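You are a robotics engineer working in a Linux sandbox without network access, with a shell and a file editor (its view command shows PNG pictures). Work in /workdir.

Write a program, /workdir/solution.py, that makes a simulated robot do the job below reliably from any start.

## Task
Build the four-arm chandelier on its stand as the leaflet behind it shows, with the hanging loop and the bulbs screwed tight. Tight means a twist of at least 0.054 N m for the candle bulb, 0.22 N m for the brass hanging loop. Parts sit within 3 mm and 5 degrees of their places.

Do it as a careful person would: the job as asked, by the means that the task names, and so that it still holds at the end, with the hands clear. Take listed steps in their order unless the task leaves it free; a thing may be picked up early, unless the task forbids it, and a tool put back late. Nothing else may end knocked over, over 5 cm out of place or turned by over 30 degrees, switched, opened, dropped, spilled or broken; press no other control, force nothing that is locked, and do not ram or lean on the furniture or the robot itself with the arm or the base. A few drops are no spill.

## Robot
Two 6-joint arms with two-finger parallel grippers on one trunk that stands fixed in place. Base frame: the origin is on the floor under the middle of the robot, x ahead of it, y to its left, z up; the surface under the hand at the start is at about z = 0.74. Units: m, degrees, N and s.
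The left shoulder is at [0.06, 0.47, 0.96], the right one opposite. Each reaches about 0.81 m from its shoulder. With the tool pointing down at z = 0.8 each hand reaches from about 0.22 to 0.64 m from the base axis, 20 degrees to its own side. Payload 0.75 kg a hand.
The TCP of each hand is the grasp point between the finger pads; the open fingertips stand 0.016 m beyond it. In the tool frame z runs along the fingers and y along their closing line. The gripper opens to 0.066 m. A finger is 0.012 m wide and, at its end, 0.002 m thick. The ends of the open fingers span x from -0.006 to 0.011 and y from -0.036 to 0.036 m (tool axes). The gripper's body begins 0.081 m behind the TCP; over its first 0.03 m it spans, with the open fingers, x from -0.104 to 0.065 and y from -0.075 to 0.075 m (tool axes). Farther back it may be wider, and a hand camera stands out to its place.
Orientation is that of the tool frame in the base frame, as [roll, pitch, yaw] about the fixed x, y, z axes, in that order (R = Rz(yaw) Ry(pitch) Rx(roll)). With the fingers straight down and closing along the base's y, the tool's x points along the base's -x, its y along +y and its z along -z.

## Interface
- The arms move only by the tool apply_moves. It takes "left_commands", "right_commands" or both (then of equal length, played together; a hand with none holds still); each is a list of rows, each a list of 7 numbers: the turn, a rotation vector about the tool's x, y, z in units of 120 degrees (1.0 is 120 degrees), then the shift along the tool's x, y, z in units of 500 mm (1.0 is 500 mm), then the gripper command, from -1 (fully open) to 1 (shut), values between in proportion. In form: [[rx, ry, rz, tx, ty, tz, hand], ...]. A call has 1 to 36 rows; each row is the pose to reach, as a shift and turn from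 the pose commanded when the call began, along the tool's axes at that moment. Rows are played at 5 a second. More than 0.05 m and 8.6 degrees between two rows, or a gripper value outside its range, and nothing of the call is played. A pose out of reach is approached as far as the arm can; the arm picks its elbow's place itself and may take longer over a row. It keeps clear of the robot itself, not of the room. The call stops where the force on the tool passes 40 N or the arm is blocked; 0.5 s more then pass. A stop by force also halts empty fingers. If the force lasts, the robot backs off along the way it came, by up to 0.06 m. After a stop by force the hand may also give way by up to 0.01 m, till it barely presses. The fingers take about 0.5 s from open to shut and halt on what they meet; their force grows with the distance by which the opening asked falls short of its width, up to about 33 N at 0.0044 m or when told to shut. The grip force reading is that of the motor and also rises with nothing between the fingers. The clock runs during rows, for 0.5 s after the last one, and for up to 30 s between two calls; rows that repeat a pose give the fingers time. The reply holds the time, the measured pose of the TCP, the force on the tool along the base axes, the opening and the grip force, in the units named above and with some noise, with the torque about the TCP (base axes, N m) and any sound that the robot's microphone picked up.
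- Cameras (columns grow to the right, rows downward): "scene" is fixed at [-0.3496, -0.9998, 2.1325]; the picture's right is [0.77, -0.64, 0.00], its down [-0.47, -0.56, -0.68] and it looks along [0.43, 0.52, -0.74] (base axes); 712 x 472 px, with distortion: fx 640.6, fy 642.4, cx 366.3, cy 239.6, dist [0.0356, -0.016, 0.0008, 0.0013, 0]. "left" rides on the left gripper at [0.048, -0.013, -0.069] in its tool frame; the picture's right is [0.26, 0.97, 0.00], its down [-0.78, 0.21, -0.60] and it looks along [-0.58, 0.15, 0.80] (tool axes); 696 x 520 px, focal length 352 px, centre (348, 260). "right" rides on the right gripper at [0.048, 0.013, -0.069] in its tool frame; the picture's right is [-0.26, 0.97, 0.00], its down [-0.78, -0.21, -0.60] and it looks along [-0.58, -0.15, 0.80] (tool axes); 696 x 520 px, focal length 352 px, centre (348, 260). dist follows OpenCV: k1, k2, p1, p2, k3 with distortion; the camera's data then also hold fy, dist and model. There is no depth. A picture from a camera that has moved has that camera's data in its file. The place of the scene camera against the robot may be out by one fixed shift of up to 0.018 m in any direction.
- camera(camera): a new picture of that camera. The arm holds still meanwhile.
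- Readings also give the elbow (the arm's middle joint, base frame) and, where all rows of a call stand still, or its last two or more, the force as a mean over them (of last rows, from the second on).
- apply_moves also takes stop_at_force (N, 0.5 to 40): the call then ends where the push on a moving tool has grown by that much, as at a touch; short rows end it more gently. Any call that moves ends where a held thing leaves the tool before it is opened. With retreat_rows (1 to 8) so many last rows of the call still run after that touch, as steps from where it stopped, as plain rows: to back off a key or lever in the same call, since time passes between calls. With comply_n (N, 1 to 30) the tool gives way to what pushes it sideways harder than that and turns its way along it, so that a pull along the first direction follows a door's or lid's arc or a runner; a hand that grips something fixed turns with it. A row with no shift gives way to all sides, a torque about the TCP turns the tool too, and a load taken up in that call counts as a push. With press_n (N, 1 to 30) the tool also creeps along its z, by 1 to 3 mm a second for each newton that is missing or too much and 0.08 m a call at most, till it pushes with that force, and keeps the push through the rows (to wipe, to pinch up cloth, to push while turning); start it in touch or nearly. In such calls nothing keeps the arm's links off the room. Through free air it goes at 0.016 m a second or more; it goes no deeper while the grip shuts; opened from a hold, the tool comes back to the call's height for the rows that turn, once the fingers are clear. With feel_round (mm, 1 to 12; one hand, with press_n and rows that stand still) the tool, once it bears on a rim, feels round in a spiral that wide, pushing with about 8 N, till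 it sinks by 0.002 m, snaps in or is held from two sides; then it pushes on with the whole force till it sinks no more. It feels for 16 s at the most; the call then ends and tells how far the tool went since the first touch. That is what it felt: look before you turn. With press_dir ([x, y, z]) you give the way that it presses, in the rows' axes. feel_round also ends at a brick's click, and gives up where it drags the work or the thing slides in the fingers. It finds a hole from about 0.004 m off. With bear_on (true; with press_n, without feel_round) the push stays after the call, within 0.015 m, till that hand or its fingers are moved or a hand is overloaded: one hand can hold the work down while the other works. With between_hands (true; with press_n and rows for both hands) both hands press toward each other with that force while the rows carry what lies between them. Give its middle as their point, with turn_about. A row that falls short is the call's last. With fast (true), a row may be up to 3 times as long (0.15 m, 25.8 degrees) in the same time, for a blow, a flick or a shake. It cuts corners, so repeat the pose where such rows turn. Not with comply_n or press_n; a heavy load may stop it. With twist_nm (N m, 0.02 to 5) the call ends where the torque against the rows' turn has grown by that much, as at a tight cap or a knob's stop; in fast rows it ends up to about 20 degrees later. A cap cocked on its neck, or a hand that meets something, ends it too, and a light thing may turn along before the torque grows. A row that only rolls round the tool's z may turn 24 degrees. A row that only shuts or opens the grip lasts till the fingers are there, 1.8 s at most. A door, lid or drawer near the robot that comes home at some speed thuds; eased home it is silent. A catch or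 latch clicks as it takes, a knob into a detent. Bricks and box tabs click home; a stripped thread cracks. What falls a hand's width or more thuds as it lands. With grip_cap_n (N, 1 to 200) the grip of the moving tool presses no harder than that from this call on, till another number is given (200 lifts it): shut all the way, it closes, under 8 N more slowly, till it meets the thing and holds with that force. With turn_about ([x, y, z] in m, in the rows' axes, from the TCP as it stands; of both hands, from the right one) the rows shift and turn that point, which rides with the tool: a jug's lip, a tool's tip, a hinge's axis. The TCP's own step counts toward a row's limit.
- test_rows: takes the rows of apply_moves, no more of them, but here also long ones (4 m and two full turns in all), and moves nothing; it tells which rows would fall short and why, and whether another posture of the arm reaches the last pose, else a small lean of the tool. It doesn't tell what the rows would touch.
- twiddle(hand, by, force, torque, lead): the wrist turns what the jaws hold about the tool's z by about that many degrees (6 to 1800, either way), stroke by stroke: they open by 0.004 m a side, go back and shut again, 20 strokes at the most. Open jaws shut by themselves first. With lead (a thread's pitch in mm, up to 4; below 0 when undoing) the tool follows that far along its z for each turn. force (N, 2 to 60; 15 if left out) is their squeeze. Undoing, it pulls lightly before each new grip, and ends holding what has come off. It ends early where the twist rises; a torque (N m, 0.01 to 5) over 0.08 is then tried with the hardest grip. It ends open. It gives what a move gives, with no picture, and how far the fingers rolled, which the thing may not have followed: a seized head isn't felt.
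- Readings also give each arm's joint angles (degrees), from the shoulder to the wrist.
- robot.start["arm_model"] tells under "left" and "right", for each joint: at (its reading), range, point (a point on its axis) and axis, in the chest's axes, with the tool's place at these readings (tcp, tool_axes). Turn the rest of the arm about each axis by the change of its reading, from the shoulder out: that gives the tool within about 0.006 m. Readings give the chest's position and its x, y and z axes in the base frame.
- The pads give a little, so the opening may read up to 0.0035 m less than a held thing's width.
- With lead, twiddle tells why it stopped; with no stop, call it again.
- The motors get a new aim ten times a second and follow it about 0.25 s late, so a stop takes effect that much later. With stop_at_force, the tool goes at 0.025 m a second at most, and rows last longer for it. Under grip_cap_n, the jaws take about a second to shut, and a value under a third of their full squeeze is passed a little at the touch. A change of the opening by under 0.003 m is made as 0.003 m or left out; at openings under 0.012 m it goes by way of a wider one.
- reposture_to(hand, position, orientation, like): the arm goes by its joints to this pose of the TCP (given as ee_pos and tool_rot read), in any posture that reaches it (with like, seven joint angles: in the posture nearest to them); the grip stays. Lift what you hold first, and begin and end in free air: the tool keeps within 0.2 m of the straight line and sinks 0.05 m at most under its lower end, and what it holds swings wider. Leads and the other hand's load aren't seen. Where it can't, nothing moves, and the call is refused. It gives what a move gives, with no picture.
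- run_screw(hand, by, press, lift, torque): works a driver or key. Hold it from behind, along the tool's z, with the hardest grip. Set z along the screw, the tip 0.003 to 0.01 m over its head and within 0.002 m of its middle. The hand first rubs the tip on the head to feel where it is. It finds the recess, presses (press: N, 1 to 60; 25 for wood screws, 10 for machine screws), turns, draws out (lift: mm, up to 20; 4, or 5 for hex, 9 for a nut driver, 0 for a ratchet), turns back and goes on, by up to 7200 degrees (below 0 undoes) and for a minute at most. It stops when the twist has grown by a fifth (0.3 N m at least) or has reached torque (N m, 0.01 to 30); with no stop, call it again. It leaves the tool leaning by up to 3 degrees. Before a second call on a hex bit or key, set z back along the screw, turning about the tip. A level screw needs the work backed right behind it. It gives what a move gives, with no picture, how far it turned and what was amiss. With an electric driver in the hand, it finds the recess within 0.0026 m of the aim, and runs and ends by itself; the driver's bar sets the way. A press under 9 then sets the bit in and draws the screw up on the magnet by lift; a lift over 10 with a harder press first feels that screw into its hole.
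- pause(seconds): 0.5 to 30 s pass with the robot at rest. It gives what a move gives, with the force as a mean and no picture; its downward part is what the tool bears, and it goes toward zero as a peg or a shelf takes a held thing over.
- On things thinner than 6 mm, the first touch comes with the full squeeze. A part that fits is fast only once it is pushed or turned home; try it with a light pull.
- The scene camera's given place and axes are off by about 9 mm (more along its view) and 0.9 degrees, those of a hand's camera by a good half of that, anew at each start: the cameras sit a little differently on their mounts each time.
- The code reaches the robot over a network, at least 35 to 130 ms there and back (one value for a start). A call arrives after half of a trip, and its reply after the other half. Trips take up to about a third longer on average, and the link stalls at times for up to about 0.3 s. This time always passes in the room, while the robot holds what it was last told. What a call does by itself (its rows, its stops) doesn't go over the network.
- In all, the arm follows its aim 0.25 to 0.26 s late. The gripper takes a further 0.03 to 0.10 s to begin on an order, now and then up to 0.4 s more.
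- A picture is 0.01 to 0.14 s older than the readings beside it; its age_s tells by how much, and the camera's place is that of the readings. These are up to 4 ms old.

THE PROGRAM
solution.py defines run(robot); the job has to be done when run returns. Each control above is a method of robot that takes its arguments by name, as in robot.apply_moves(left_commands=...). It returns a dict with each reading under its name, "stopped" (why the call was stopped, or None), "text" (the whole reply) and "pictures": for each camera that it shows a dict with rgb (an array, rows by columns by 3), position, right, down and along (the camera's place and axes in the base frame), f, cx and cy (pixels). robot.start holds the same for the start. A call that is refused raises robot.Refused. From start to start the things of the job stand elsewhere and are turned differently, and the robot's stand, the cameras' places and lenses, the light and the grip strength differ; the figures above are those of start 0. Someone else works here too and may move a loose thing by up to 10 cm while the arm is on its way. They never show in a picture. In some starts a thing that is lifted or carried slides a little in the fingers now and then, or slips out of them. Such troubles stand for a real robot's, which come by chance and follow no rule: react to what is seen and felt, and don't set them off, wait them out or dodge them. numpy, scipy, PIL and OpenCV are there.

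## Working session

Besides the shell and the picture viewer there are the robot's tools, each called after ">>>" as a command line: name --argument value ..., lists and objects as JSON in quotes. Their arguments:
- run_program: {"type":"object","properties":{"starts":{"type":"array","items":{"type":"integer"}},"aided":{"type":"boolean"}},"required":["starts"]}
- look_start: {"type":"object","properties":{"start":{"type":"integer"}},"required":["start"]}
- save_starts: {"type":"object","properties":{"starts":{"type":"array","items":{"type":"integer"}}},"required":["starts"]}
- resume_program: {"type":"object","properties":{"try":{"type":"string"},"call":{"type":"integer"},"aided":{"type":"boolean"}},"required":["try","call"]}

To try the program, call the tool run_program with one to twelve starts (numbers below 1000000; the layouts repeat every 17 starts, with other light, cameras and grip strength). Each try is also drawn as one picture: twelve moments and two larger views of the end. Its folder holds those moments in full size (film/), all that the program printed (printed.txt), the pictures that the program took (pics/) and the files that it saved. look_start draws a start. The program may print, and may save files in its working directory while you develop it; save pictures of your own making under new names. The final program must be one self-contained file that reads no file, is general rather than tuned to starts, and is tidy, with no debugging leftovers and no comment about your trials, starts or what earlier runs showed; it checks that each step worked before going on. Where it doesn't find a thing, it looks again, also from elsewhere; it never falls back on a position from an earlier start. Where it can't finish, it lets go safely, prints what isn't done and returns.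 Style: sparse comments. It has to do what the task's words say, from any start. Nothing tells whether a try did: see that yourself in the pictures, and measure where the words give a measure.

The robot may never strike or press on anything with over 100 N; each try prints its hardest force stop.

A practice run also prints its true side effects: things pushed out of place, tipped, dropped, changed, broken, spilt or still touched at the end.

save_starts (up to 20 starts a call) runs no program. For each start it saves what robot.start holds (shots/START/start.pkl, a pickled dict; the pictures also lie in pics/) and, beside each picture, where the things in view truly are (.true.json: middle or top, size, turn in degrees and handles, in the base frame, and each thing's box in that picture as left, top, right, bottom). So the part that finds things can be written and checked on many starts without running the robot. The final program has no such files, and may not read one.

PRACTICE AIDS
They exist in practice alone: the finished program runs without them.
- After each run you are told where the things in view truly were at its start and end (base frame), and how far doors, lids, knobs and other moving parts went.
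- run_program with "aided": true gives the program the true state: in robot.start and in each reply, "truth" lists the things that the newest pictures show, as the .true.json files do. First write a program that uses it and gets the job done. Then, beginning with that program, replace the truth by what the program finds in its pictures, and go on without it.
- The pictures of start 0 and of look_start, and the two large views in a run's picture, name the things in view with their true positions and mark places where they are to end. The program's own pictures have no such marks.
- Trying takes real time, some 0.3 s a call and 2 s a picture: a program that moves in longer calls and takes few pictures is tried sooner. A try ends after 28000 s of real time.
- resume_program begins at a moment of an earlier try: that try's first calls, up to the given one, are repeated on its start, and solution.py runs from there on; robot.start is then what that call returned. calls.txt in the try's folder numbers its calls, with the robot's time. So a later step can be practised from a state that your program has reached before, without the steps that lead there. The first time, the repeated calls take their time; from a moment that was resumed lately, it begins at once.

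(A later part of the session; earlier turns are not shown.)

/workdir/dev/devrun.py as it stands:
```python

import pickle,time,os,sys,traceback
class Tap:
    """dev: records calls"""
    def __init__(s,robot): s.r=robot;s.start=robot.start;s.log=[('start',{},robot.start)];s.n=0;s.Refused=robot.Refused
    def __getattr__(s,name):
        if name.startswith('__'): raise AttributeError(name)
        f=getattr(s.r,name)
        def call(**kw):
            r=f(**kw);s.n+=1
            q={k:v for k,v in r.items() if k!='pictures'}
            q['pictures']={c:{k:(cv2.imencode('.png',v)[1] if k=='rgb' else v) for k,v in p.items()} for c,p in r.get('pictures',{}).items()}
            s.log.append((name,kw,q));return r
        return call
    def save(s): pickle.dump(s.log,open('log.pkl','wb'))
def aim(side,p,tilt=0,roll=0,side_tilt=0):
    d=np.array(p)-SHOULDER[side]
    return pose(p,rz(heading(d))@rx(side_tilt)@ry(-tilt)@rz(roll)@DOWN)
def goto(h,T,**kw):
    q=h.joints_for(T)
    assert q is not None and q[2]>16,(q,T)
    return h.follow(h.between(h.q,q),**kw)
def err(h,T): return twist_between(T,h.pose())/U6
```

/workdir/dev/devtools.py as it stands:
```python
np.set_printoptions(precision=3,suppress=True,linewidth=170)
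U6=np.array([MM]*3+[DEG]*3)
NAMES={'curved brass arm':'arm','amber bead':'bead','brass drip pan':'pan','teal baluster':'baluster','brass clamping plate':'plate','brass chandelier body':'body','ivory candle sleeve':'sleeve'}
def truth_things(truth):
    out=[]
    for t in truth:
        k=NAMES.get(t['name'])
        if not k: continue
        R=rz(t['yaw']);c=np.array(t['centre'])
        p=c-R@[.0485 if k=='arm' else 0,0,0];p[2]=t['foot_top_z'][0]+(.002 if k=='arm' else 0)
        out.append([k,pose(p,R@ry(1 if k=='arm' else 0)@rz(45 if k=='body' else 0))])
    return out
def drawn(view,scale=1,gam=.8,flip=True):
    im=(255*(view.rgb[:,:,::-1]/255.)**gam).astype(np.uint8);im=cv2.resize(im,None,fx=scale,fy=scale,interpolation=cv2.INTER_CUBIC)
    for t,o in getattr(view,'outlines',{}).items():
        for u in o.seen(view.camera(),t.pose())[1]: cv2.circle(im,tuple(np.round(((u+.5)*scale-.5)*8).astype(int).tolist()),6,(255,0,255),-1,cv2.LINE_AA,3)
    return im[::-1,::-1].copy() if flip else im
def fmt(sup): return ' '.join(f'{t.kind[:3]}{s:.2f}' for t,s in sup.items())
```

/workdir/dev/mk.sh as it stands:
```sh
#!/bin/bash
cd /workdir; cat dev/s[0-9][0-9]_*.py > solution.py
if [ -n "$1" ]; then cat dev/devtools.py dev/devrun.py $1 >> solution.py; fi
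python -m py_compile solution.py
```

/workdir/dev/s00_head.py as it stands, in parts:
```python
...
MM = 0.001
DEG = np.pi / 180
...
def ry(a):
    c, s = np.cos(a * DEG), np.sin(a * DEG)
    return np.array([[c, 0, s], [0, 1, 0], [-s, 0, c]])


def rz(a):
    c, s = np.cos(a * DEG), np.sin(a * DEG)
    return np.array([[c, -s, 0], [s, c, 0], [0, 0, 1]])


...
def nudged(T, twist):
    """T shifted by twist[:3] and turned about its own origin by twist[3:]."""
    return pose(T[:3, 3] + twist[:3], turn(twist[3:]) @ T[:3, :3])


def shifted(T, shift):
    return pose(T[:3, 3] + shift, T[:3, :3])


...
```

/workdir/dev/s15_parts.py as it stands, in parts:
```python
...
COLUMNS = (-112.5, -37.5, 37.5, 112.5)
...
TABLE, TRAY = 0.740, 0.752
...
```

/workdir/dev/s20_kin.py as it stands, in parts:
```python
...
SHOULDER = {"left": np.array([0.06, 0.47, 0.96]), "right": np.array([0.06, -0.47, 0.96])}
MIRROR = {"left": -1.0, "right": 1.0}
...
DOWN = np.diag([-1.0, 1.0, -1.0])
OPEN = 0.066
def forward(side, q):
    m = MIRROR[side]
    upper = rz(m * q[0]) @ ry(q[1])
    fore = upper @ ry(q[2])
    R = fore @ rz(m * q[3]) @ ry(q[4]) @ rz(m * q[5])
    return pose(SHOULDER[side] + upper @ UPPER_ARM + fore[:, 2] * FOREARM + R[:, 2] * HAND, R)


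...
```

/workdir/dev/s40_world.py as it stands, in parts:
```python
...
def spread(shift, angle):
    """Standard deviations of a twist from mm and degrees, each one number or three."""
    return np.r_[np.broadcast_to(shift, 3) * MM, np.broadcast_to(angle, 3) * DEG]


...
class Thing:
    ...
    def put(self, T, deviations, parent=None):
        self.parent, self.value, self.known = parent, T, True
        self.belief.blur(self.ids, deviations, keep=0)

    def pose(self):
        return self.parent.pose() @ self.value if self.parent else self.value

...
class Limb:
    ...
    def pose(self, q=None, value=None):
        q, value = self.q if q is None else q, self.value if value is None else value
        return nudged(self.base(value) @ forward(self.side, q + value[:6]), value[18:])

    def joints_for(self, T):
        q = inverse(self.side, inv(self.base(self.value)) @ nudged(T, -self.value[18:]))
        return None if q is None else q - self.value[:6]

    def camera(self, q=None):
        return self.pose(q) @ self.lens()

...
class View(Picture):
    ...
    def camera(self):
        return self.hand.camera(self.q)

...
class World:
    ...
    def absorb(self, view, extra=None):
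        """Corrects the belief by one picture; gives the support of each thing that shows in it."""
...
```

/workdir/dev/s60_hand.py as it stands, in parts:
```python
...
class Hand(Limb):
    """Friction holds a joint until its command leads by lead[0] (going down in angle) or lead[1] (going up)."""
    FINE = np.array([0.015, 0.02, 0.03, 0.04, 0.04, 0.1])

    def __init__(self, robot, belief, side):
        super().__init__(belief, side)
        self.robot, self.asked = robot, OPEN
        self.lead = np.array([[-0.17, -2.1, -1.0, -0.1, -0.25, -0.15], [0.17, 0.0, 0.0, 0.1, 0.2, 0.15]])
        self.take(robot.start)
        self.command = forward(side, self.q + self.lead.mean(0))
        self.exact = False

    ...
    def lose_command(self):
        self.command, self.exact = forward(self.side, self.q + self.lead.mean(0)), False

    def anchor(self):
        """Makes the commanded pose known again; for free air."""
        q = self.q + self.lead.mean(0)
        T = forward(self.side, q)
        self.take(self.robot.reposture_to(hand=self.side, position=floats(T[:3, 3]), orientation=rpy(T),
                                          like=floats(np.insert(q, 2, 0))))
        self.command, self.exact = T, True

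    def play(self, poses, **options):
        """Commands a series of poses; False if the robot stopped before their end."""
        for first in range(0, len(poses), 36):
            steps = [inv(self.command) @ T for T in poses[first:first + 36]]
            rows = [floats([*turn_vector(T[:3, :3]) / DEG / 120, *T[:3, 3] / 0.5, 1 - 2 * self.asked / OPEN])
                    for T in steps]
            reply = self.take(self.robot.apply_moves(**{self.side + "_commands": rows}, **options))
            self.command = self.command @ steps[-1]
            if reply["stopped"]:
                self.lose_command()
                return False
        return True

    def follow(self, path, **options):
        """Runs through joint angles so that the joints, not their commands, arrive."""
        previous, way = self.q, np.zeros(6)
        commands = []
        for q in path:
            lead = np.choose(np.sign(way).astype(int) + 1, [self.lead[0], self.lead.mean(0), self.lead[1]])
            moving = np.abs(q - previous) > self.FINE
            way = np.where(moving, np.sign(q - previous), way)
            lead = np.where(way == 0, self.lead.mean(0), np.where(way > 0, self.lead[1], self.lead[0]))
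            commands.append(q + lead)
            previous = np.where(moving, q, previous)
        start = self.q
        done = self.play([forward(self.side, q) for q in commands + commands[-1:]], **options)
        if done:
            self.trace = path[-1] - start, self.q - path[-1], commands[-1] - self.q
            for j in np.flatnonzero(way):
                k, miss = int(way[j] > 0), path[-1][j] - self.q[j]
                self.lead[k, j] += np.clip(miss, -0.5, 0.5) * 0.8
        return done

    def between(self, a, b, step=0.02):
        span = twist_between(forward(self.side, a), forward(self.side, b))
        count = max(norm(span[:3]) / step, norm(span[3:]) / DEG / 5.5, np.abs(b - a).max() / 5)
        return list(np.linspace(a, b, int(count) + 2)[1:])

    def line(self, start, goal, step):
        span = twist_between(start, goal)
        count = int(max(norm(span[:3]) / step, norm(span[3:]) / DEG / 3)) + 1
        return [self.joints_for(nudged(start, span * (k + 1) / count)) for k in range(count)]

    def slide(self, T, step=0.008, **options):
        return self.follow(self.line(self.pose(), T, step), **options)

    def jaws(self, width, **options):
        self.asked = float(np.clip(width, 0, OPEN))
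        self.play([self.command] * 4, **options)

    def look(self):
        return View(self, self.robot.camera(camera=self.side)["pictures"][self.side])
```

>>> run_program --starts '[0]'

```text
start 0: the program crashed; ended at 59 s after 58 calls; force stops 0; side effects: none; picture: runs/009_start0/film.png
truly, at the start (base frame, m): brass chandelier body middle [0.365, -0.016, 0.848], turned -28.0 degrees; curved brass arm middle [0.331, 0.257, 0.793], turned -90.0 degrees; brass drip pan middle [0.3, -0.258, 0.759], turned -111.0 degrees; ivory candle sleeve middle [0.447, -0.297, 0.772], turned -80.0 degrees; curved brass arm middle [0.406, 0.257, 0.793], turned -90.0 degrees; brass drip pan middle [0.405, -0.24, 0.759], turned -90.0 degrees; ivory candle sleeve middle [0.589, -0.323, 0.772], turned -104.0 degrees; curved brass arm middle [0.481, 0.257, 0.793], turned -90.0 degrees; brass drip pan middle [0.48, -0.24, 0.759], turned -90.0 degrees; ivory candle sleeve middle [0.43, -0.47, 0.76], turned -177.0 degrees; curved brass arm middle [0.554, 0.257, 0.793], turned -90.0 degrees; brass drip pan middle [0.556, -0.024, 0.759], turned 109.0 degrees; ivory candle sleeve middle [0.583, -0.466, 0.76], turned -61.0 degrees; brass clamping plate middle [0.33, 0.13, 0.758], turned -90.0 degrees; teal baluster middle [0.405, 0.13, 0.778], turned -90.0 degrees; amber bead middle [0.441, -0.172, 0.767], turned -51.0 degrees
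truly, at the end (base frame, m): brass chandelier body middle [0.365, -0.016, 0.848], turned -28.0 degrees; curved brass arm middle [0.331, 0.257, 0.793], turned -90.0 degrees; brass drip pan middle [0.3, -0.258, 0.759], turned -111.0 degrees; ivory candle sleeve middle [0.447, -0.297, 0.772], turned -80.0 degrees; curved brass arm middle [0.406, 0.257, 0.793], turned -90.0 degrees; brass drip pan middle [0.405, -0.24, 0.759], turned -90.0 degrees; ivory candle sleeve middle [0.589, -0.323, 0.772], turned -104.0 degrees; curved brass arm middle [0.481, 0.257, 0.793], turned -90.0 degrees; brass drip pan middle [0.48, -0.24, 0.759], turned -90.0 degrees; ivory candle sleeve middle [0.43, -0.47, 0.76], turned -177.0 degrees; curved brass arm middle [0.554, 0.257, 0.793], turned -90.0 degrees; brass drip pan middle [0.556, -0.024, 0.759], turned 109.0 degrees; ivory candle sleeve middle [0.583, -0.466, 0.76], turned -61.0 degrees; brass clamping plate middle [0.33, 0.13, 0.758], turned -90.0 degrees; teal baluster middle [0.405, 0.13, 0.778], turned -90.0 degrees; amber bead middle [0.441, -0.172, 0.767], turned -51.0 degrees
1.8][ 0.9 -0.   1.1][-0.7 -0.3 -0.6]
[-0.2  0.1  0.4] [-0.3 -0.6 -0.8][ 0.1  0.3 -0.2][ 0.3 -0.   1.7]
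[ 0.5 -0.4 -0.7] [ 0.2 -0.4 -2.4][ 0.5  0.2 -1.4][ 0.4  0.2 -0.9]
[  0.   0. -20.] [-0.2 -0.1  0.5][-0.3  0.6  0.1][-0.3  0.5  0.1]
[-0.4 -0.2 -0.2] [ 0.1 -0.8 -0.7][-0.3  0.   0.1][-0.4  0.4  0.2]
[ 0.7  1.8 -0.2] [ 0.4 -0.1 -0.5][-0.7  0.9 -0.4][ 0.3 -0.   0.1]
[ 0.9 -0.4  0.2] [ 0.2 -0.3  0.3][ 0.2 -0.1  0.4][-0.4 -0.5 -0.6]
[ 0.  0. 20.] [ 0.  -0.1 -1.2][-0.2 -0.1 -0.3][-0.1 -0.   0.2]
[-0.8  0.4 -1.8] [ 0.  -0.3  0.9][-0.7  0.6 -0.5][0.4 0.3 0.2]
[-0.3  0.9  0.4] [-0.2 -0.1 -0.2][0.3 1.2 0. ][-0.1  0.9  0.1]
[ 0.2 -0.4 -0.1] [ 0.3 -0.2 -0.1][ 0.3 -0.2 -0.2][-0.2 -0.5 -0.2]
[  0.   0. -20.] [-0.1 -0.2 -0.2][-0.4 -0.4 -0.7][0.3 0.3 0.7]
[-0.16 -2.29 -0.94  0.06  0.07 -0.15  0.06 -0.19 -0.06  0.18  0.52  0.01]
far [-0.6   0.3   1.    0.04  0.14  0.25] [-0.18 -2.29 -0.87  0.06 -0.14  0.05  0.06 -0.14 -0.06  0.1   0.52  0.01]
[0.9 0.5 0.2] [-0.4  0.4  0.1][ 0.4 -0.3 -0.2][ 0.  -0.6 -0.1]
[2.4 3.2 3. ] [-0.7 -0.6 -0.1][-0.3 -0.1 -0.5][-0.4 -0.1 -0.4]
[ 3.6  1.  -3.3] [-0.4 -1.2 -1. ][ 1.2  0.8 -0.9][-1.2 -0.5 -1.8]
[  0.   0. -20.] [-1.3  0.8  0.1][ 0.8  0.9 -0.2][ 0.7  0.2 -0.1]
[ 1.5  2.4 -4.1] [-0.3 -1.2  1.2][-0.9 -0.4 -0.7][ 0.1 -0.  -1.6]
Traceback (most recent call last):
  File "solution.py", line 882, in run
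    h.slide(T);out.append((h.q,h.trace,h.lead.copy()));s+=str(err(h,T)[:3].round(1))
    ~~~~~~~^^^
  File "solution.py", line 821, in slide
    return self.follow(self.line(self.pose(), T, step), **options)
           ~~~~~~~~~~~^^^^^^^^^^^^^^^^^^^^^^^^^^^^^^^^^^^^^^^^^^^^
  File "solution.py", line 802, in follow
    done = self.play([forward(self.side, q) for q in commands + commands[-1:]], **options)
  File "solution.py", line 783, in play
    reply = self.take(self.robot.apply_moves(**{self.side + "_commands": rows}, **options))
                      ~~~~~~~~~~~~~~~~~~~~~~^^^^^^^^^^^^^^^^^^^^^^^^^^^^^^^^^^^^^^^^^^^^^^
  File "solution.py", line 856, in call
    r=f(**kw);s.n+=1
Refused: row 1 steps farther than a row can; nothing moved
```

```bash
cd /workdir; sed -i 's/self.command = self.command @ steps\[-1\]/self.command = poses[first:first + 36][-1]/' dev/s60_hand.py
cat > tmp/e1.py <<'E'
def run(robot):
    robot=Tap(robot);W=World();H={s:Hand(robot,W.belief,s) for s in SHOULDER}
    h=H['right'];h.anchor();out=[]
    goto(h,aim('right',[.45,-.22,.95],0))
    q0=h.q.copy();mid=np.array([0,-1.1,-.5,0,0,0]);amp=np.array([.35,1.5,.85,.4,.55,.4]);st=np.array([1,1,1,1,1,1])
    def do(c,n=2):
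        h.play([forward('right',c)]*n);out.append((h.reply['t'],c,h.q.copy(),np.delete(h.reply['right_joint angles'],2),h.reply['right_ee_pos']))
    for k in range(6): do(q0+mid)
    for sg in(1,-1,1,-1):
        for k in range(14): do(q0+mid+sg*(amp-.5+k*.04))
        for k in range(3): do(q0+mid+sg*(amp-.5+13*.04))
        for k in range(2): do(q0+mid)
    pickle.dump(out,open('out.pkl','wb'))
E
dev/mk.sh tmp/e1.py
```

```text
(no output)
```

>>> run_program --starts '[0]'

```text
start 0: the program ran to its end; ended at 83 s after 84 calls; force stops 0; side effects: none; picture: runs/010_start0/film.png
truly, at the start (base frame, m): brass chandelier body middle [0.365, -0.016, 0.848], turned -28.0 degrees; curved brass arm middle [0.331, 0.257, 0.793], turned -90.0 degrees; brass drip pan middle [0.3, -0.258, 0.759], turned -111.0 degrees; ivory candle sleeve middle [0.447, -0.297, 0.772], turned -80.0 degrees; curved brass arm middle [0.406, 0.257, 0.793], turned -90.0 degrees; brass drip pan middle [0.405, -0.24, 0.759], turned -90.0 degrees; ivory candle sleeve middle [0.589, -0.323, 0.772], turned -104.0 degrees; curved brass arm middle [0.481, 0.257, 0.793], turned -90.0 degrees; brass drip pan middle [0.48, -0.24, 0.759], turned -90.0 degrees; ivory candle sleeve middle [0.43, -0.47, 0.76], turned -177.0 degrees; curved brass arm middle [0.554, 0.257, 0.793], turned -90.0 degrees; brass drip pan middle [0.556, -0.024, 0.759], turned 109.0 degrees; ivory candle sleeve middle [0.583, -0.466, 0.76], turned -61.0 degrees; brass clamping plate middle [0.33, 0.13, 0.758], turned -90.0 degrees; teal baluster middle [0.405, 0.13, 0.778], turned -90.0 degrees; amber bead middle [0.441, -0.172, 0.767], turned -51.0 degrees
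truly, at the end (base frame, m): brass chandelier body middle [0.365, -0.016, 0.848], turned -28.0 degrees; curved brass arm middle [0.331, 0.257, 0.793], turned -90.0 degrees; brass drip pan middle [0.3, -0.258, 0.759], turned -111.0 degrees; ivory candle sleeve middle [0.447, -0.297, 0.772], turned -80.0 degrees; curved brass arm middle [0.406, 0.257, 0.793], turned -90.0 degrees; brass drip pan middle [0.405, -0.24, 0.759], turned -90.0 degrees; ivory candle sleeve middle [0.589, -0.323, 0.772], turned -104.0 degrees; curved brass arm middle [0.481, 0.257, 0.793], turned -90.0 degrees; brass drip pan middle [0.48, -0.24, 0.759], turned -90.0 degrees; ivory candle sleeve middle [0.43, -0.47, 0.76], turned -177.0 degrees; curved brass arm middle [0.554, 0.257, 0.793], turned -90.0 degrees; brass drip pan middle [0.556, -0.024, 0.759], turned 109.0 degrees; ivory candle sleeve middle [0.583, -0.466, 0.76], turned -61.0 degrees; brass clamping plate middle [0.33, 0.13, 0.758], turned -90.0 degrees; teal baluster middle [0.405, 0.13, 0.778], turned -90.0 degrees; amber bead middle [0.441, -0.172, 0.767], turned -51.0 degrees
```

```bash
cd /workdir; cat > tmp/p1.py <<'E'
import pickle,numpy as np,cv2,sys
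o=pickle.load(open(sys.argv[1],'rb'))
C,Q,R,P=(np.array([x[k] for x in o]) for k in(1,2,3,4))
print(P[:6]*1000,Q[:6].round(2),o[1][0]-o[0][0])
im=np.full((1200,1500,3),255,np.uint8)
for j in range(6):
    x0=(j%2)*750;y0=(j//2)*400+200
    for g in np.arange(-.6,.61,.1): cv2.line(im,(x0,int(y0-g*300)),(x0+740,int(y0-g*300)),(225,225,225))
    c=C[:,j]-C[0,j];e={1:1.0,2:.45}.get(j,0);c=c-np.clip(c,-e,e)
    for v,col in((c,(0,0,255)),(Q[:,j]-Q[0,j],(255,0,0)),(R[:,j]-Q[0,j],(0,160,0))):
        pts=np.c_[x0+np.arange(len(v))*8.8,y0-v*300].astype(np.int32);cv2.polylines(im,[pts],False,col,1,cv2.LINE_AA)
    cv2.putText(im,f'q{j}',(x0+5,y0-170),0,.7,(0,0,0))
cv2.imwrite('tmp/m.jpg',im)
E
python tmp/p1.py $(ls -d runs/*|tail -1)/out.pkl
```

```text
[[ 450.4 -219.   949.8]
 [ 450.5 -218.9  950. ]
 [ 450.5 -218.9  950.1]
 [ 450.6 -218.8  950.1]
 [ 450.7 -218.8  950.3]
 [ 450.7 -218.8  950.3]] [[32.74 22.65 79.76 -0.   77.39  0.14]
 [32.74 22.6  79.8  -0.   77.3   0.14]
 [32.74 22.59 79.79 -0.   77.32  0.14]
 [32.75 22.62 79.74 -0.   77.34  0.15]
 [32.74 22.63 79.69 -0.   77.38  0.14]
 [32.74 22.63 79.69 -0.   77.38  0.14]] 1.0
```

View /workdir/tmp/m.jpg

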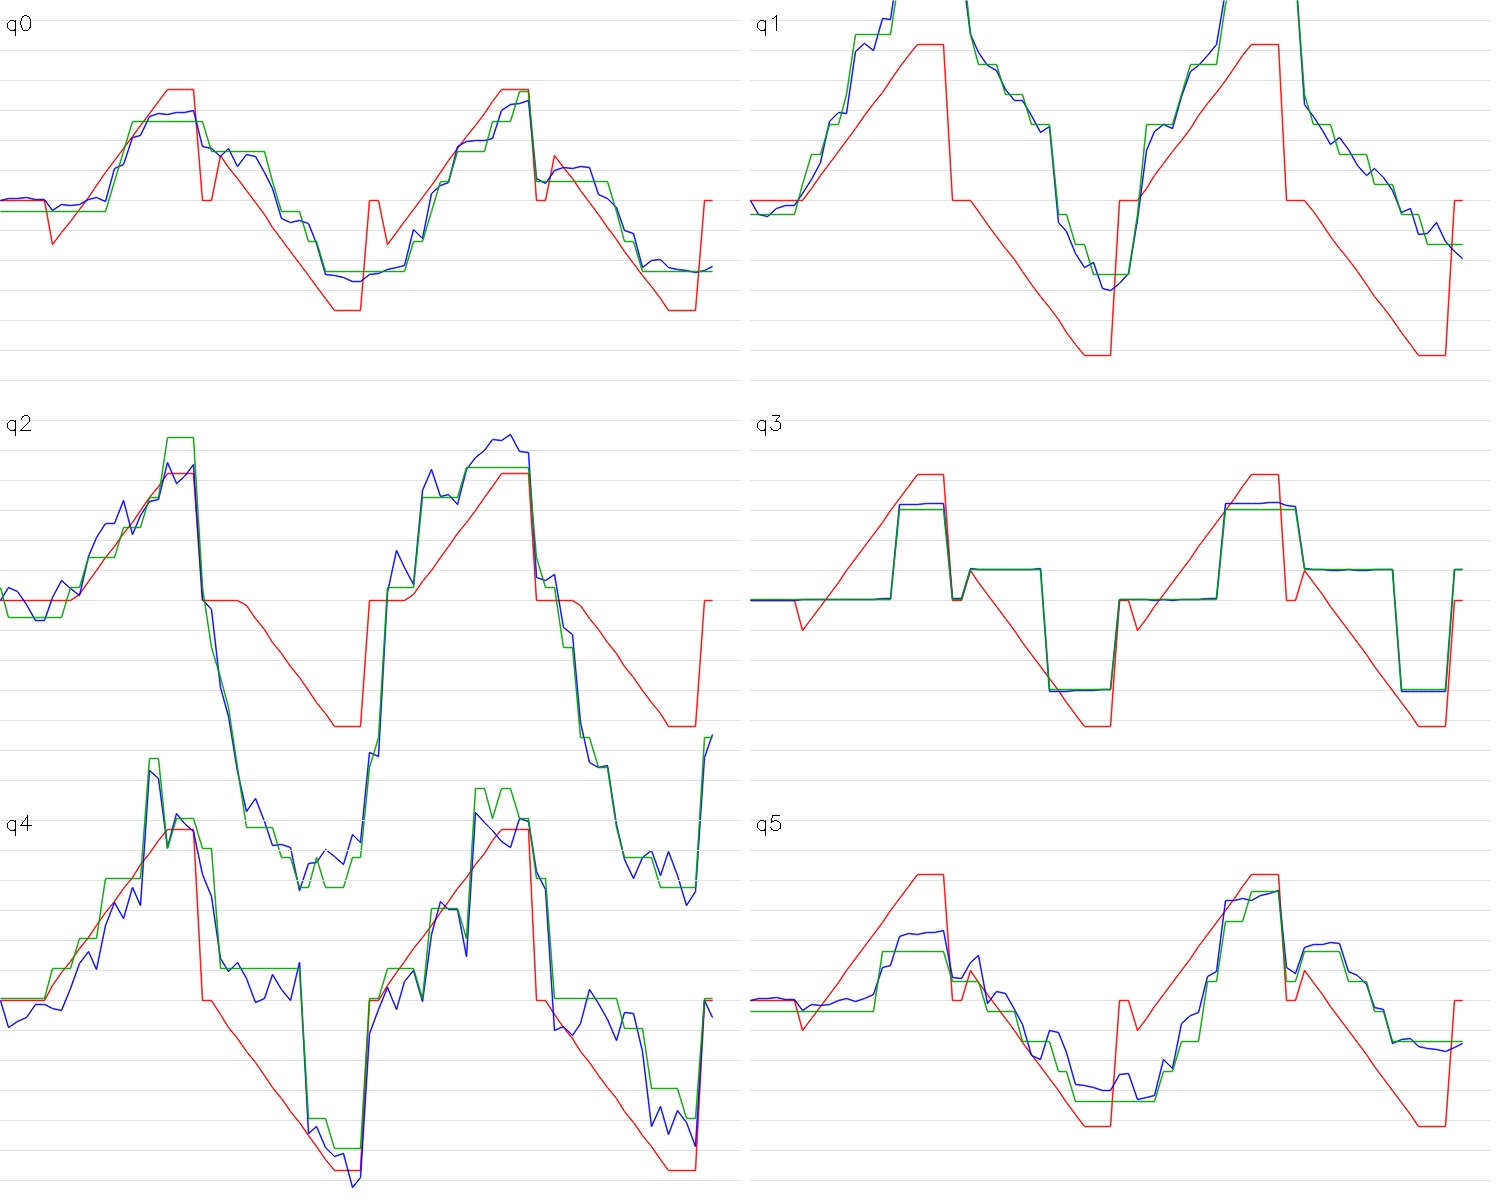

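```bash
cd /workdir; cat > tmp/e1.py <<'E'
def run(robot):
    robot=Tap(robot);W=World();H={s:Hand(robot,W.belief,s) for s in SHOULDER}
    h=H['right'];h.anchor();out=[]
    goto(h,aim('right',[.45,-.22,.95],0))
    q0=h.q.copy();mid=np.array([0,-1.1,-.5,0,0,0]);amp=np.array([.35,1.7,.9,.3,.55,.4])
    def do(c,n=2):
        h.play([forward('right',c+[0,0,0,0,0,1.2]),forward('right',c)]);out.append((h.reply['t'],c,h.q.copy(),np.delete(h.reply['right_joint angles'],2),h.reply['right_ee_pos']))
    for a in np.r_[np.linspace(0,1,8),1,1,np.linspace(1,-1,24),-1,-1,np.linspace(-1,1,24),1,1,0,0,0,0,1,1,.5,.5,.5,1,1,-1,-1,0,0,0,-1,-1,1,1]: do(q0+mid+a*amp)
    pickle.dump(out,open('out.pkl','wb'))
E
dev/mk.sh tmp/e1.py
```

```text
(no output)
```

>>> run_program --starts '[0]'

```text
start 0: the program ran to its end; ended at 83 s after 84 calls; force stops 0; side effects: none; picture: runs/011_start0/film.png
truly, at the start (base frame, m): brass chandelier body middle [0.365, -0.016, 0.848], turned -28.0 degrees; curved brass arm middle [0.331, 0.257, 0.793], turned -90.0 degrees; brass drip pan middle [0.3, -0.258, 0.759], turned -111.0 degrees; ivory candle sleeve middle [0.447, -0.297, 0.772], turned -80.0 degrees; curved brass arm middle [0.406, 0.257, 0.793], turned -90.0 degrees; brass drip pan middle [0.405, -0.24, 0.759], turned -90.0 degrees; ivory candle sleeve middle [0.589, -0.323, 0.772], turned -104.0 degrees; curved brass arm middle [0.481, 0.257, 0.793], turned -90.0 degrees; brass drip pan middle [0.48, -0.24, 0.759], turned -90.0 degrees; ivory candle sleeve middle [0.43, -0.47, 0.76], turned -177.0 degrees; curved brass arm middle [0.554, 0.257, 0.793], turned -90.0 degrees; brass drip pan middle [0.556, -0.024, 0.759], turned 109.0 degrees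; ivory candle sleeve middle [0.583, -0.466, 0.76], turned -61.0 degrees; brass clamping plate middle [0.33, 0.13, 0.758], turned -90.0 degrees; teal baluster middle [0.405, 0.13, 0.778], turned -90.0 degrees; amber bead middle [0.441, -0.172, 0.767], turned -51.0 degrees
truly, at the end (base frame, m): brass chandelier body middle [0.365, -0.016, 0.848], turned -28.0 degrees; curved brass arm middle [0.331, 0.257, 0.793], turned -90.0 degrees; brass drip pan middle [0.3, -0.258, 0.759], turned -111.0 degrees; ivory candle sleeve middle [0.447, -0.297, 0.772], turned -80.0 degrees; curved brass arm middle [0.406, 0.257, 0.793], turned -90.0 degrees; brass drip pan middle [0.405, -0.24, 0.759], turned -90.0 degrees; ivory candle sleeve middle [0.589, -0.323, 0.772], turned -104.0 degrees; curved brass arm middle [0.481, 0.257, 0.793], turned -90.0 degrees; brass drip pan middle [0.48, -0.24, 0.759], turned -90.0 degrees; ivory candle sleeve middle [0.43, -0.47, 0.76], turned -177.0 degrees; curved brass arm middle [0.554, 0.257, 0.793], turned -90.0 degrees; brass drip pan middle [0.556, -0.024, 0.759], turned 109.0 degrees; ivory candle sleeve middle [0.583, -0.466, 0.76], turned -61.0 degrees; brass clamping plate middle [0.33, 0.13, 0.758], turned -90.0 degrees; teal baluster middle [0.405, 0.13, 0.778], turned -90.0 degrees; amber bead middle [0.441, -0.172, 0.767], turned -51.0 degrees
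```

```bash
cd /workdir; cat > tmp/p1.py <<'E'
import pickle,numpy as np,cv2,sys
o=pickle.load(open(sys.argv[1],'rb'))
C,Q,R,P=(np.array([x[k] for x in o]) for k in(1,2,3,4))
im=np.full((1200,1500,3),255,np.uint8)
for j in range(6):
    x0=(j%2)*750;y0=(j//2)*400+200;c=C[:,j]-C[0,j];s=170/np.abs(c).max()
    for g in np.arange(-2,2,.1):
        if abs(g*s)<190: cv2.line(im,(x0,int(y0-g*s)),(x0+740,int(y0-g*s)),(225,225,225))
    m=(Q[:,j].max()+Q[:,j].min())/2
    for v,col in((c,(0,0,255)),(Q[:,j]-m,(255,0,0)),(R[:,j]-m,(0,160,0))):
        pts=np.c_[x0+np.arange(len(v))*8.8,y0-v*s].astype(np.int32);cv2.polylines(im,[pts],False,col,1,cv2.LINE_AA)
    cv2.putText(im,f'q{j} {C[0,j]-m:.2f}',(x0+5,y0-170),0,.7,(0,0,0))
cv2.imwrite('tmp/m.jpg',im)
E
python tmp/p1.py $(ls -d runs/*|tail -1)/out.pkl
```

```text
(no output)
```

View /workdir/tmp/m.jpg

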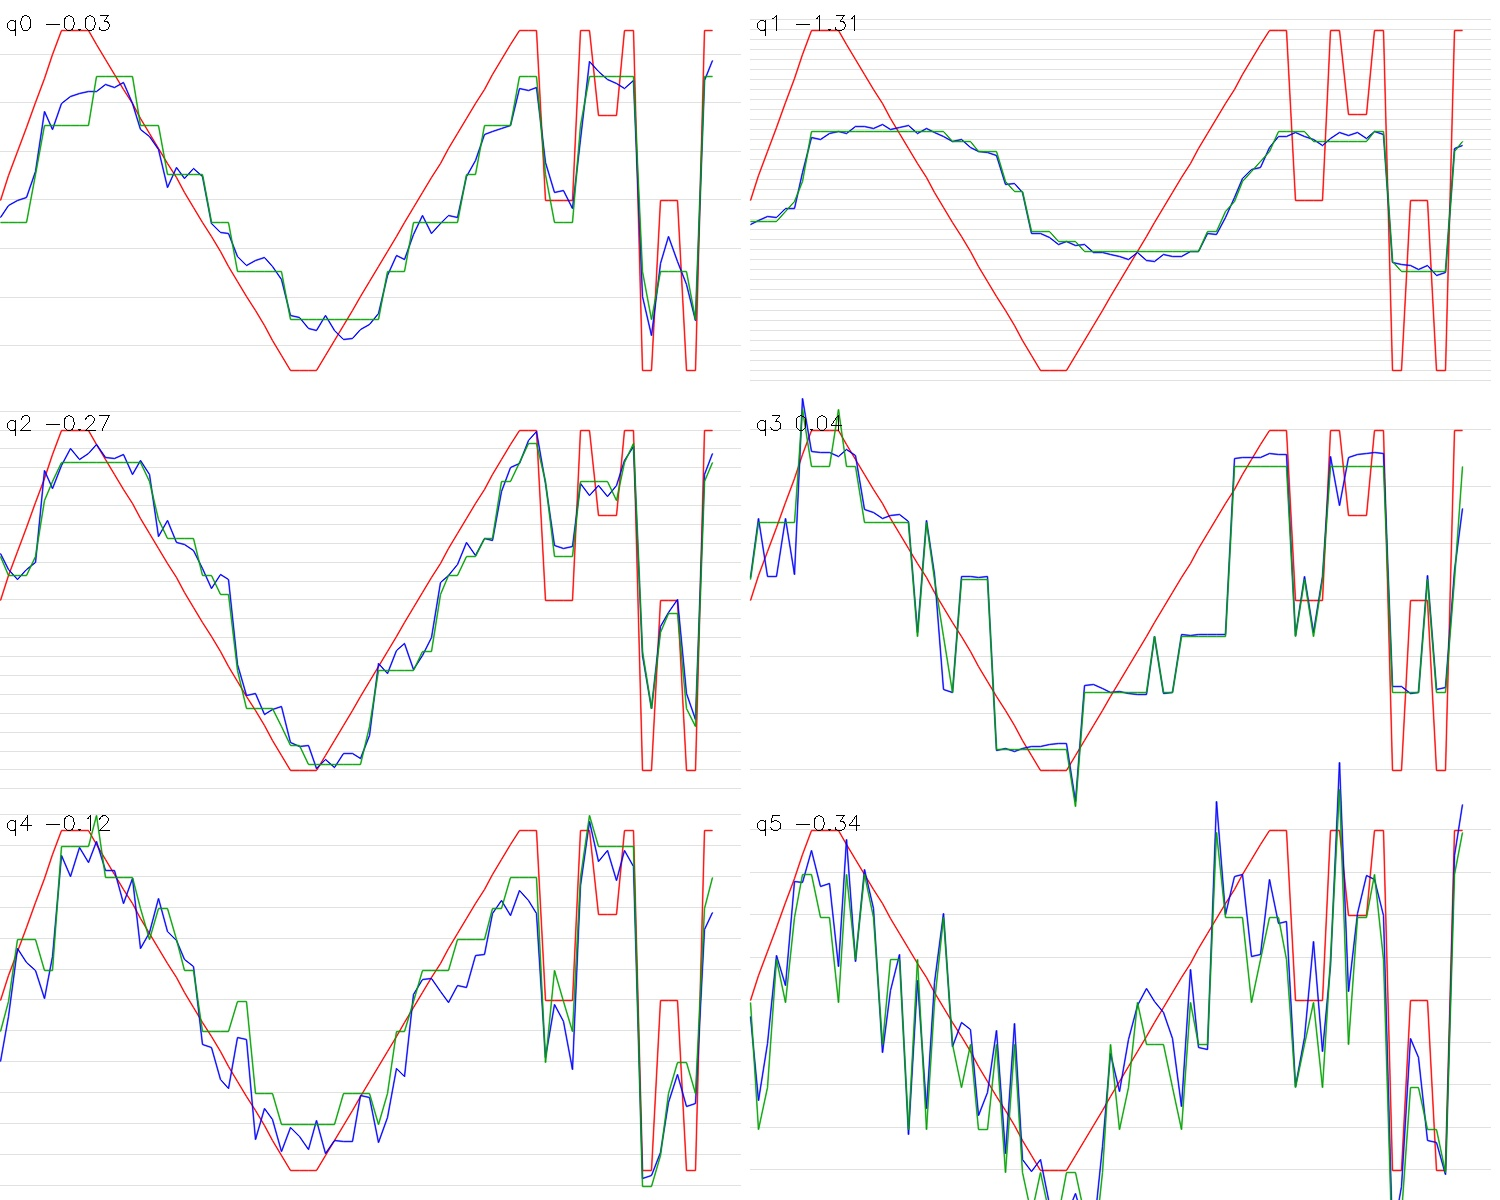

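```bash
cd /workdir; python - <<'E'
s=open('dev/s60_hand.py').read()
a=s.index("    def follow(");b=s.index("    def between(")
s=s[:a]+'''    def follow(self, path, **options):
        """Runs through joint angles so that the joints, not their commands, arrive."""
        previous, way = self.q, np.zeros(6)
        commands = []
        for q in path:
            change = q - previous
            way = np.clip(way + change / self.GIVE, -1, 1)
            commands.append(q + self.lead.mean(0) + way * (self.lead[1] - self.lead[0]) / 2)
            previous = q
        done = self.play([forward(self.side, q) for q in commands + commands[-1:]], **options)
        if done:
            miss = np.clip(path[-1] - self.q, -0.4, 0.4)
            self.lead += np.outer([1, 1], miss) * np.array([1 - way, 1 + way]).clip(0.5, 2) / 2 * self.LEARN
        return done

'''+s[b:]
s=s.replace("    FINE = np.array([0.015, 0.02, 0.03, 0.04, 0.04, 0.1])\n","    GIVE = np.array([0.05, 0.08, 0.15, 0.2, 0.2, 0.2])\n    LEARN = np.array([0.5, 0.8, 0.5, 0.3, 0.4, 0.3])\n")
s=s.replace("[[-0.17, -2.1, -1.0, -0.1, -0.25, -0.15], [0.17, 0.0, 0.0, 0.1, 0.2, 0.15]]","[[-0.13, -2.25, -0.75, -0.05, -0.15, -0.1], [0.13, -0.15, -0.1, 0.05, 0.15, 0.1]]")
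s=s.replace("self.lead += np.outer([1, 1], miss) * np.array","self.lead += miss * np.array")
open('dev/s60_hand.py','w').write(s)
E
cat >> dev/devrun.py <<'E'
def shot(W,h,name=None):
    v=h.look();sup=W.absorb(v)
    if name: cv2.imwrite(f'v_{name}.jpg',drawn(v))
    return sup
def boot0(robot,sides=('left','right')):
    W=World();H={s:Hand(robot,W.belief,s) for s in SHOULDER}
    W.tray.put(pose([.4435,-.0552,TRAY]),spread((1,1,.01),(.001,.001,.1)))
    L=truth_things(robot.start['truth'])+[['loop',pose([.555,.13,TRAY],rz(-90))]]+[['bulb',pose([.4435+x*MM,-.3905,TRAY])] for x in COLUMNS]
    for k,T in L:
        t=next(p for p in W.parts if p.kind==k and not p.known);t.put(T,spread((.6,.6,.3),(.3,.3,1)))
    for s,h in H.items():
        h.anchor();m=-MIRROR[s]
        if s in sides:
            for p,tilt,roll in(([.33,.12*m,1.04],10,0),([.42,.2*m,1.0],10,80),([.4,.1*m,1.03],25,-80)):
                goto(h,aim(s,p,tilt,roll));print(fmt(shot(W,h)))
        goto(h,aim(s,[.25,.42*m,1.03]))
    return W,H
def tru(robot,name):
    r=robot.camera(camera='scene')
    for t in r['truth']:
        if name in t['name']: print('  truth',t['name'],t['centre'],t['yaw'],t['tilt'],t['foot_top_z'])
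def rep(h,tag,T=None):
    r=h.reply;s=h.side
    print(tag,'p',(h.pose()[:3,3]*1000).round(1),'err',None if T is None else err(h,T).round(1),'F',r[s+'_ft_force'],'M',r[s+'_wrist_torque'],'w',r[s+'_width'],r[s+'_grip_force'],r['stopped'] or '',r.get('sound') or '')
E
cat > tmp/e2.py <<'E'
def run(robot):
    robot=Tap(robot);W,H=boot0(robot,['right']);h=H['right'];b=W.body
    c=b.pose()[:3,3]
    G=aim('right',c+[0,0,.125],15,180)
    print(h.joints_for(G))
    G=aim('right',c+[0,0,.128],0,0);print(h.joints_for(G))
    goto(h,shifted(G,[0,-.08,.12]));h.slide(shifted(G,[0,0,.095]),.02);shot(W,h,'a');h.slide(G);h.slide(G);rep(h,'at',G)
    h.jaws(0);rep(h,'shut',G);print(h.reply['text'])
    for dz in(.005,.01,.02,.03):
        T=shifted(G,[0,0,dz]);lead=h.lead.copy();h.slide(T);h.lead=lead;rep(h,'lift',T);tru(robot,'body')
    T=shifted(G,[0,-.08,.015]);h.slide(T);h.lead=lead;rep(h,'move',T);tru(robot,'body')
    T=nudged(T,np.r_[0,0,0,0,0,50*DEG]);h.slide(T);h.lead=lead;rep(h,'turn',T);tru(robot,'body')
    T=shifted(T,[0,0,-.015]);h.slide(T);h.lead=lead;rep(h,'down',T);tru(robot,'body')
    T=nudged(T,np.r_[0,0,0,0,0,30*DEG]);h.slide(T);h.lead=lead;rep(h,'turn',T);tru(robot,'body')
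    T=shifted(T,[0.02,0,0]);h.slide(T);h.lead=lead;rep(h,'drag',T);tru(robot,'body')
    h.jaws(OPEN);h.slide(shifted(T,[0,0,.1]),.02);goto(h,aim('right',[.25,-.42,1.03]));robot.save()
E
dev/mk.sh tmp/e2.py
```

```text
(no output)
```

>>> run_program --starts '[0]' --aided true

```text
start 0: the program ran to its end; ended at 67 s after 37 calls; force stops 0; side effects: none; picture: runs/012_start0/film.png
truly, at the start (base frame, m): brass chandelier body middle [0.365, -0.016, 0.848], turned -28.0 degrees; curved brass arm middle [0.331, 0.257, 0.793], turned -90.0 degrees; brass drip pan middle [0.3, -0.258, 0.759], turned -111.0 degrees; ivory candle sleeve middle [0.447, -0.297, 0.772], turned -80.0 degrees; curved brass arm middle [0.406, 0.257, 0.793], turned -90.0 degrees; brass drip pan middle [0.405, -0.24, 0.759], turned -90.0 degrees; ivory candle sleeve middle [0.589, -0.323, 0.772], turned -104.0 degrees; curved brass arm middle [0.481, 0.257, 0.793], turned -90.0 degrees; brass drip pan middle [0.48, -0.24, 0.759], turned -90.0 degrees; ivory candle sleeve middle [0.43, -0.47, 0.76], turned -177.0 degrees; curved brass arm middle [0.554, 0.257, 0.793], turned -90.0 degrees; brass drip pan middle [0.556, -0.024, 0.759], turned 109.0 degrees; ivory candle sleeve middle [0.583, -0.466, 0.76], turned -61.0 degrees; brass clamping plate middle [0.33, 0.13, 0.758], turned -90.0 degrees; teal baluster middle [0.405, 0.13, 0.778], turned -90.0 degrees; amber bead middle [0.441, -0.172, 0.767], turned -51.0 degrees
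truly, at the end (base frame, m): brass chandelier body middle [0.35, -0.029, 0.848], turned -11.0 degrees; curved brass arm middle [0.331, 0.257, 0.793], turned -90.0 degrees; brass drip pan middle [0.3, -0.258, 0.759], turned -111.0 degrees; ivory candle sleeve middle [0.447, -0.297, 0.772], turned -80.0 degrees; curved brass arm middle [0.406, 0.257, 0.793], turned -90.0 degrees; brass drip pan middle [0.405, -0.24, 0.759], turned -90.0 degrees; ivory candle sleeve middle [0.589, -0.323, 0.772], turned -104.0 degrees; curved brass arm middle [0.481, 0.257, 0.793], turned -90.0 degrees; brass drip pan middle [0.48, -0.24, 0.759], turned -90.0 degrees; ivory candle sleeve middle [0.43, -0.47, 0.76], turned -177.0 degrees; curved brass arm middle [0.554, 0.257, 0.793], turned -90.0 degrees; brass drip pan middle [0.556, -0.024, 0.759], turned 109.0 degrees; ivory candle sleeve middle [0.583, -0.466, 0.76], turned -61.0 degrees; brass clamping plate middle [0.33, 0.13, 0.758], turned -90.0 degrees; teal baluster middle [0.405, 0.13, 0.778], turned -90.0 degrees; amber bead middle [0.441, -0.172, 0.767], turned -51.0 degrees
: 0.1
left_joint angles: [14.7, -32.3, 0.0, 124.4, 0.0, 86.8, 0.1]
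left_elbow: [-0.0459, 0.4979, 1.2449]
right_ee_pos: [0.3627, -0.0157, 0.8771]
right_tool_rot: [178.0, 0.8, -125.9]
right_ft_force: [0.4, 0.2, -1.5]
right_mean force: [1.75, 2.83, -1.43]
right_wrist_torque: [0.32, 0.03, 0.0]
right_width: 0.0094
right_grip_force: 32.8
right_joint angles: [55.6, 43.4, 0.0, 58.2, 2.0, 77.6, 1.0]
right_elbow: [0.2011, -0.264, 1.137]
right joints allow a turn about the tool's z of: [170.0, -170.0]
chest position: [-0.0, -0.0002, 0.96]
chest axes: [[1.0, 0.0, -0.0001], [0.0, 1.0, 0.0], [0.0001, 0.0, 1.0]]
lift p [363.8 -18.4 876.8] err [-1.2 -2.6 -8.6 -0.9  0.7 -0.2] F [-4.2, -6.9, -9.8] M [0.14, -0.05, -0.1] w 0.0094 32.3  
  truth brass chandelier body [0.363, -0.018, 0.848] -27.0 0 [0.752, 0.945]
lift p [363.1 -19.  879.2] err [ -2.   -3.3 -11.2  -1.1   1.   -0. ] F [-14.1, -20.7, -20.8] M [0.3, -0.15, -0.1] w 0.0092 32.7  
  truth brass chandelier body [0.363, -0.018, 0.848] -21.0 0 [0.752, 0.945]
lift p [363.  -19.7 885.5] err [ -2.   -4.  -14.8  -1.6   1.   -0.1] F [-7.5, -10.5, -19.6] M [0.1, 0.0, -0.01] w 0.0092 32.9  
  truth brass chandelier body [0.363, -0.019, 0.849] -19.0 0 [0.752, 0.946]
lift p [363.2 -20.3 891.2] err [ -1.9  -4.6 -19.2  -2.    1.2  -0.1] F [-8.8, -15.1, -23.2] M [0.27, -0.02, -0.02] w 0.0094 32.6  
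  truth brass chandelier body [0.363, -0.02, 0.849] -19.0 0 [0.752, 0.946]
move p [364.3 -87.1 904.1] err [-0.7  8.7  8.8  1.8 -0.8  0.6] F [14.1, 22.0, 5.3] M [-0.26, 0.22, 0.0] w 0.0052 33.0  
  truth brass chandelier body [0.374, -0.065, 0.867] -38.0 19 [0.744, 0.99]
turn p [361.6 -88.2 903.3] err [-3.4  7.6  8.   1.6 -0.   0.2] F [-1.3, 8.3, 9.1] M [0.34, -0.3, -0.04] w 0.0043 33.1  
  truth brass chandelier body [0.354, -0.063, 0.867] -7.0 19 [0.744, 0.989]
down p [366.7 -99.9 877.3] err [ 1.6 -4.2 -3.  -0.5  0.2 -0.2] F [-1.4, -1.4, 0.2] M [-0.09, 0.09, -0.02] w 0.0 23.5 stopped in row 5 (right hand): the held thing left the tool; the commanded pose is now the measured one 
  truth brass chandelier body [0.35, -0.029, 0.848] -11.0 0 [0.752, 0.945]
turn p [365.3 -93.3 882.4] err [ 0.2  2.5  2.   0.2 -0.3  0.1] F [-0.7, -0.9, -4.9] M [0.13, -0.11, -0.05] w 0.0 22.9  
  truth brass chandelier body [0.35, -0.029, 0.848] -11.0 0 [0.752, 0.945]
drag p [385.1 -96.6 880.3] err [ 0.1 -0.8  0.  -0.  -0.1 -0.2] F [-12.2, -12.8, -0.9] M [0.27, -0.21, -0.05] w 0.0 22.7  
  truth brass chandelier body [0.35, -0.029, 0.848] -11.0 0 [0.752, 0.945]
```

```bash
cd /workdir; cut -c1-330 $(ls -d runs/*|tail -1)/printed.txt | head -24
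```

```text
tra0.62 bod0.91 arm0.72 arm0.75 pla0.92 bal0.02 bea0.95 loo0.84 pan0.64 pan0.68 pan0.69 sle0.96 sle0.77 fin0.99 fin0.98
tra0.78 bod0.85 arm0.60 arm0.59 arm0.71 arm0.69 bal0.89 bea0.87 pan0.80 pan0.79 pan0.74 pan0.73 fin0.98 fin0.99
tra0.87 bod0.74 bea0.98 loo0.74 pan0.64 pan0.63 pan0.74 pan0.69 sle0.80 fin0.98 fin0.98
[  55.521   32.685   78.593    2.1     52.568 -179.14 ]
[55.508 43.231 57.558  2.148 78.059  0.821]
at p [364.9 -16.4 876. ] err [-0.1 -0.6 -4.3 -0.2  0.2 -0.1] F [9.6, 14.9, -1.2] M [-0.22, 0.03, -0.01] w 0.0661 0.0  
shut p [365.3 -16.8 876.2] err [ 0.3 -1.  -4.1 -0.2  0.2 -0.2] F [0.4, 0.2, -1.5] M [0.32, 0.03, 0.0] w 0.0094 32.8  
t: 39.0
left_ee_pos: [0.2478, 0.4209, 1.0349]
left_tool_rot: [-180.0, 1.2, 165.5]
left_ft_force: [3.0, -1.3, -0.4]
left_mean force: [3.07, -1.02, 0.04]
left_wrist_torque: [0.0, 0.01, 0.03]
left_width: 0.0661
left_grip_force: 0.1
left_joint angles: [14.7, -32.3, 0.0, 124.4, 0.0, 86.8, 0.1]
left_elbow: [-0.0459, 0.4979, 1.2449]
right_ee_pos: [0.3627, -0.0157, 0.8771]
right_tool_rot: [178.0, 0.8, -125.9]
right_ft_force: [0.4, 0.2, -1.5]
right_mean force: [1.75, 2.83, -1.43]
right_wrist_torque: [0.32, 0.03, 0.0]
right_width: 0.0094
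right_grip_force: 32.8
```

```bash
cd /workdir; python - <<'E'
s=open('dev/s60_hand.py').read()
s=s.replace('''                self.lose_command()
                return False''','''                self.command = forward(self.side, self.q)
                return False''')
s=s.replace("    def follow(self, path, **options):","    def follow(self, path, learn=True, **options):").replace("        if done:\n            miss","        if done and learn:\n            miss")
open('dev/s60_hand.py','w').write(s)
E
cat > tmp/e2.py <<'E'
def run(robot):
    robot=Tap(robot);W,H=boot0(robot);h=H['left'];b=W.body
    c=b.pose()[:3,3]
    R=rz(-90)@ry(-20)@rz(180)@DOWN
    R=rz(-90)@ry(-20)@DOWN
    if R[1,0]>0: R=R@rz(180)
    tip=np.array([.008,0,.016])
    G=pose(c+[0,.069+.008,.005]-R@tip,R);print(h.joints_for(G),R[:,0])
    R=rz(-90)@ry(-20)@DOWN
    G=pose(c+[0,.069+.008,.005]-R@[-.002,0,.016],R);print(h.joints_for(G),R[:,0])
    goto(h,shifted(G,[0,0,.22]));h.slide(shifted(G,[0,0,.03]),.02);h.slide(G);h.slide(G);rep(h,'at',G)
    for d in(.01,.02,.03,.05,.07,.095):
        T=shifted(G,[0,-d,0]);h.slide(T,learn=False);rep(h,'push',T);tru(robot,'body')
    h.slide(shifted(h.pose(),[0,.02,0]));h.slide(shifted(h.pose(),[0,0.02,.22]),.02);goto(h,aim('left',[.25,.42,1.03]))
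    h=H['right']
    c=np.array([t['centre'] for t in robot.camera(camera='scene')['truth'] if 'body' in t['name']][0]);c[2]=TRAY
    G=aim('right',c+[0,0,.128],0,0)@pose([-.003,0,0])
    goto(h,shifted(G,[0,-.08,.12]));h.slide(shifted(G,[0,0,.095]),.02);h.slide(G);h.slide(G);rep(h,'at',G)
    h.jaws(0);rep(h,'shut',G)
    for a in(15,30,60):
        T=nudged(G,np.r_[0,0,0,0,0,a*DEG]);h.slide(T,learn=False);rep(h,'turn',T);tru(robot,'body')
    h.jaws(OPEN);h.slide(shifted(T,[0,0,.1]),.02);goto(h,aim('right',[.25,-.42,1.03]));robot.save()
E
dev/mk.sh tmp/e2.py
```

```text
(no output)
```

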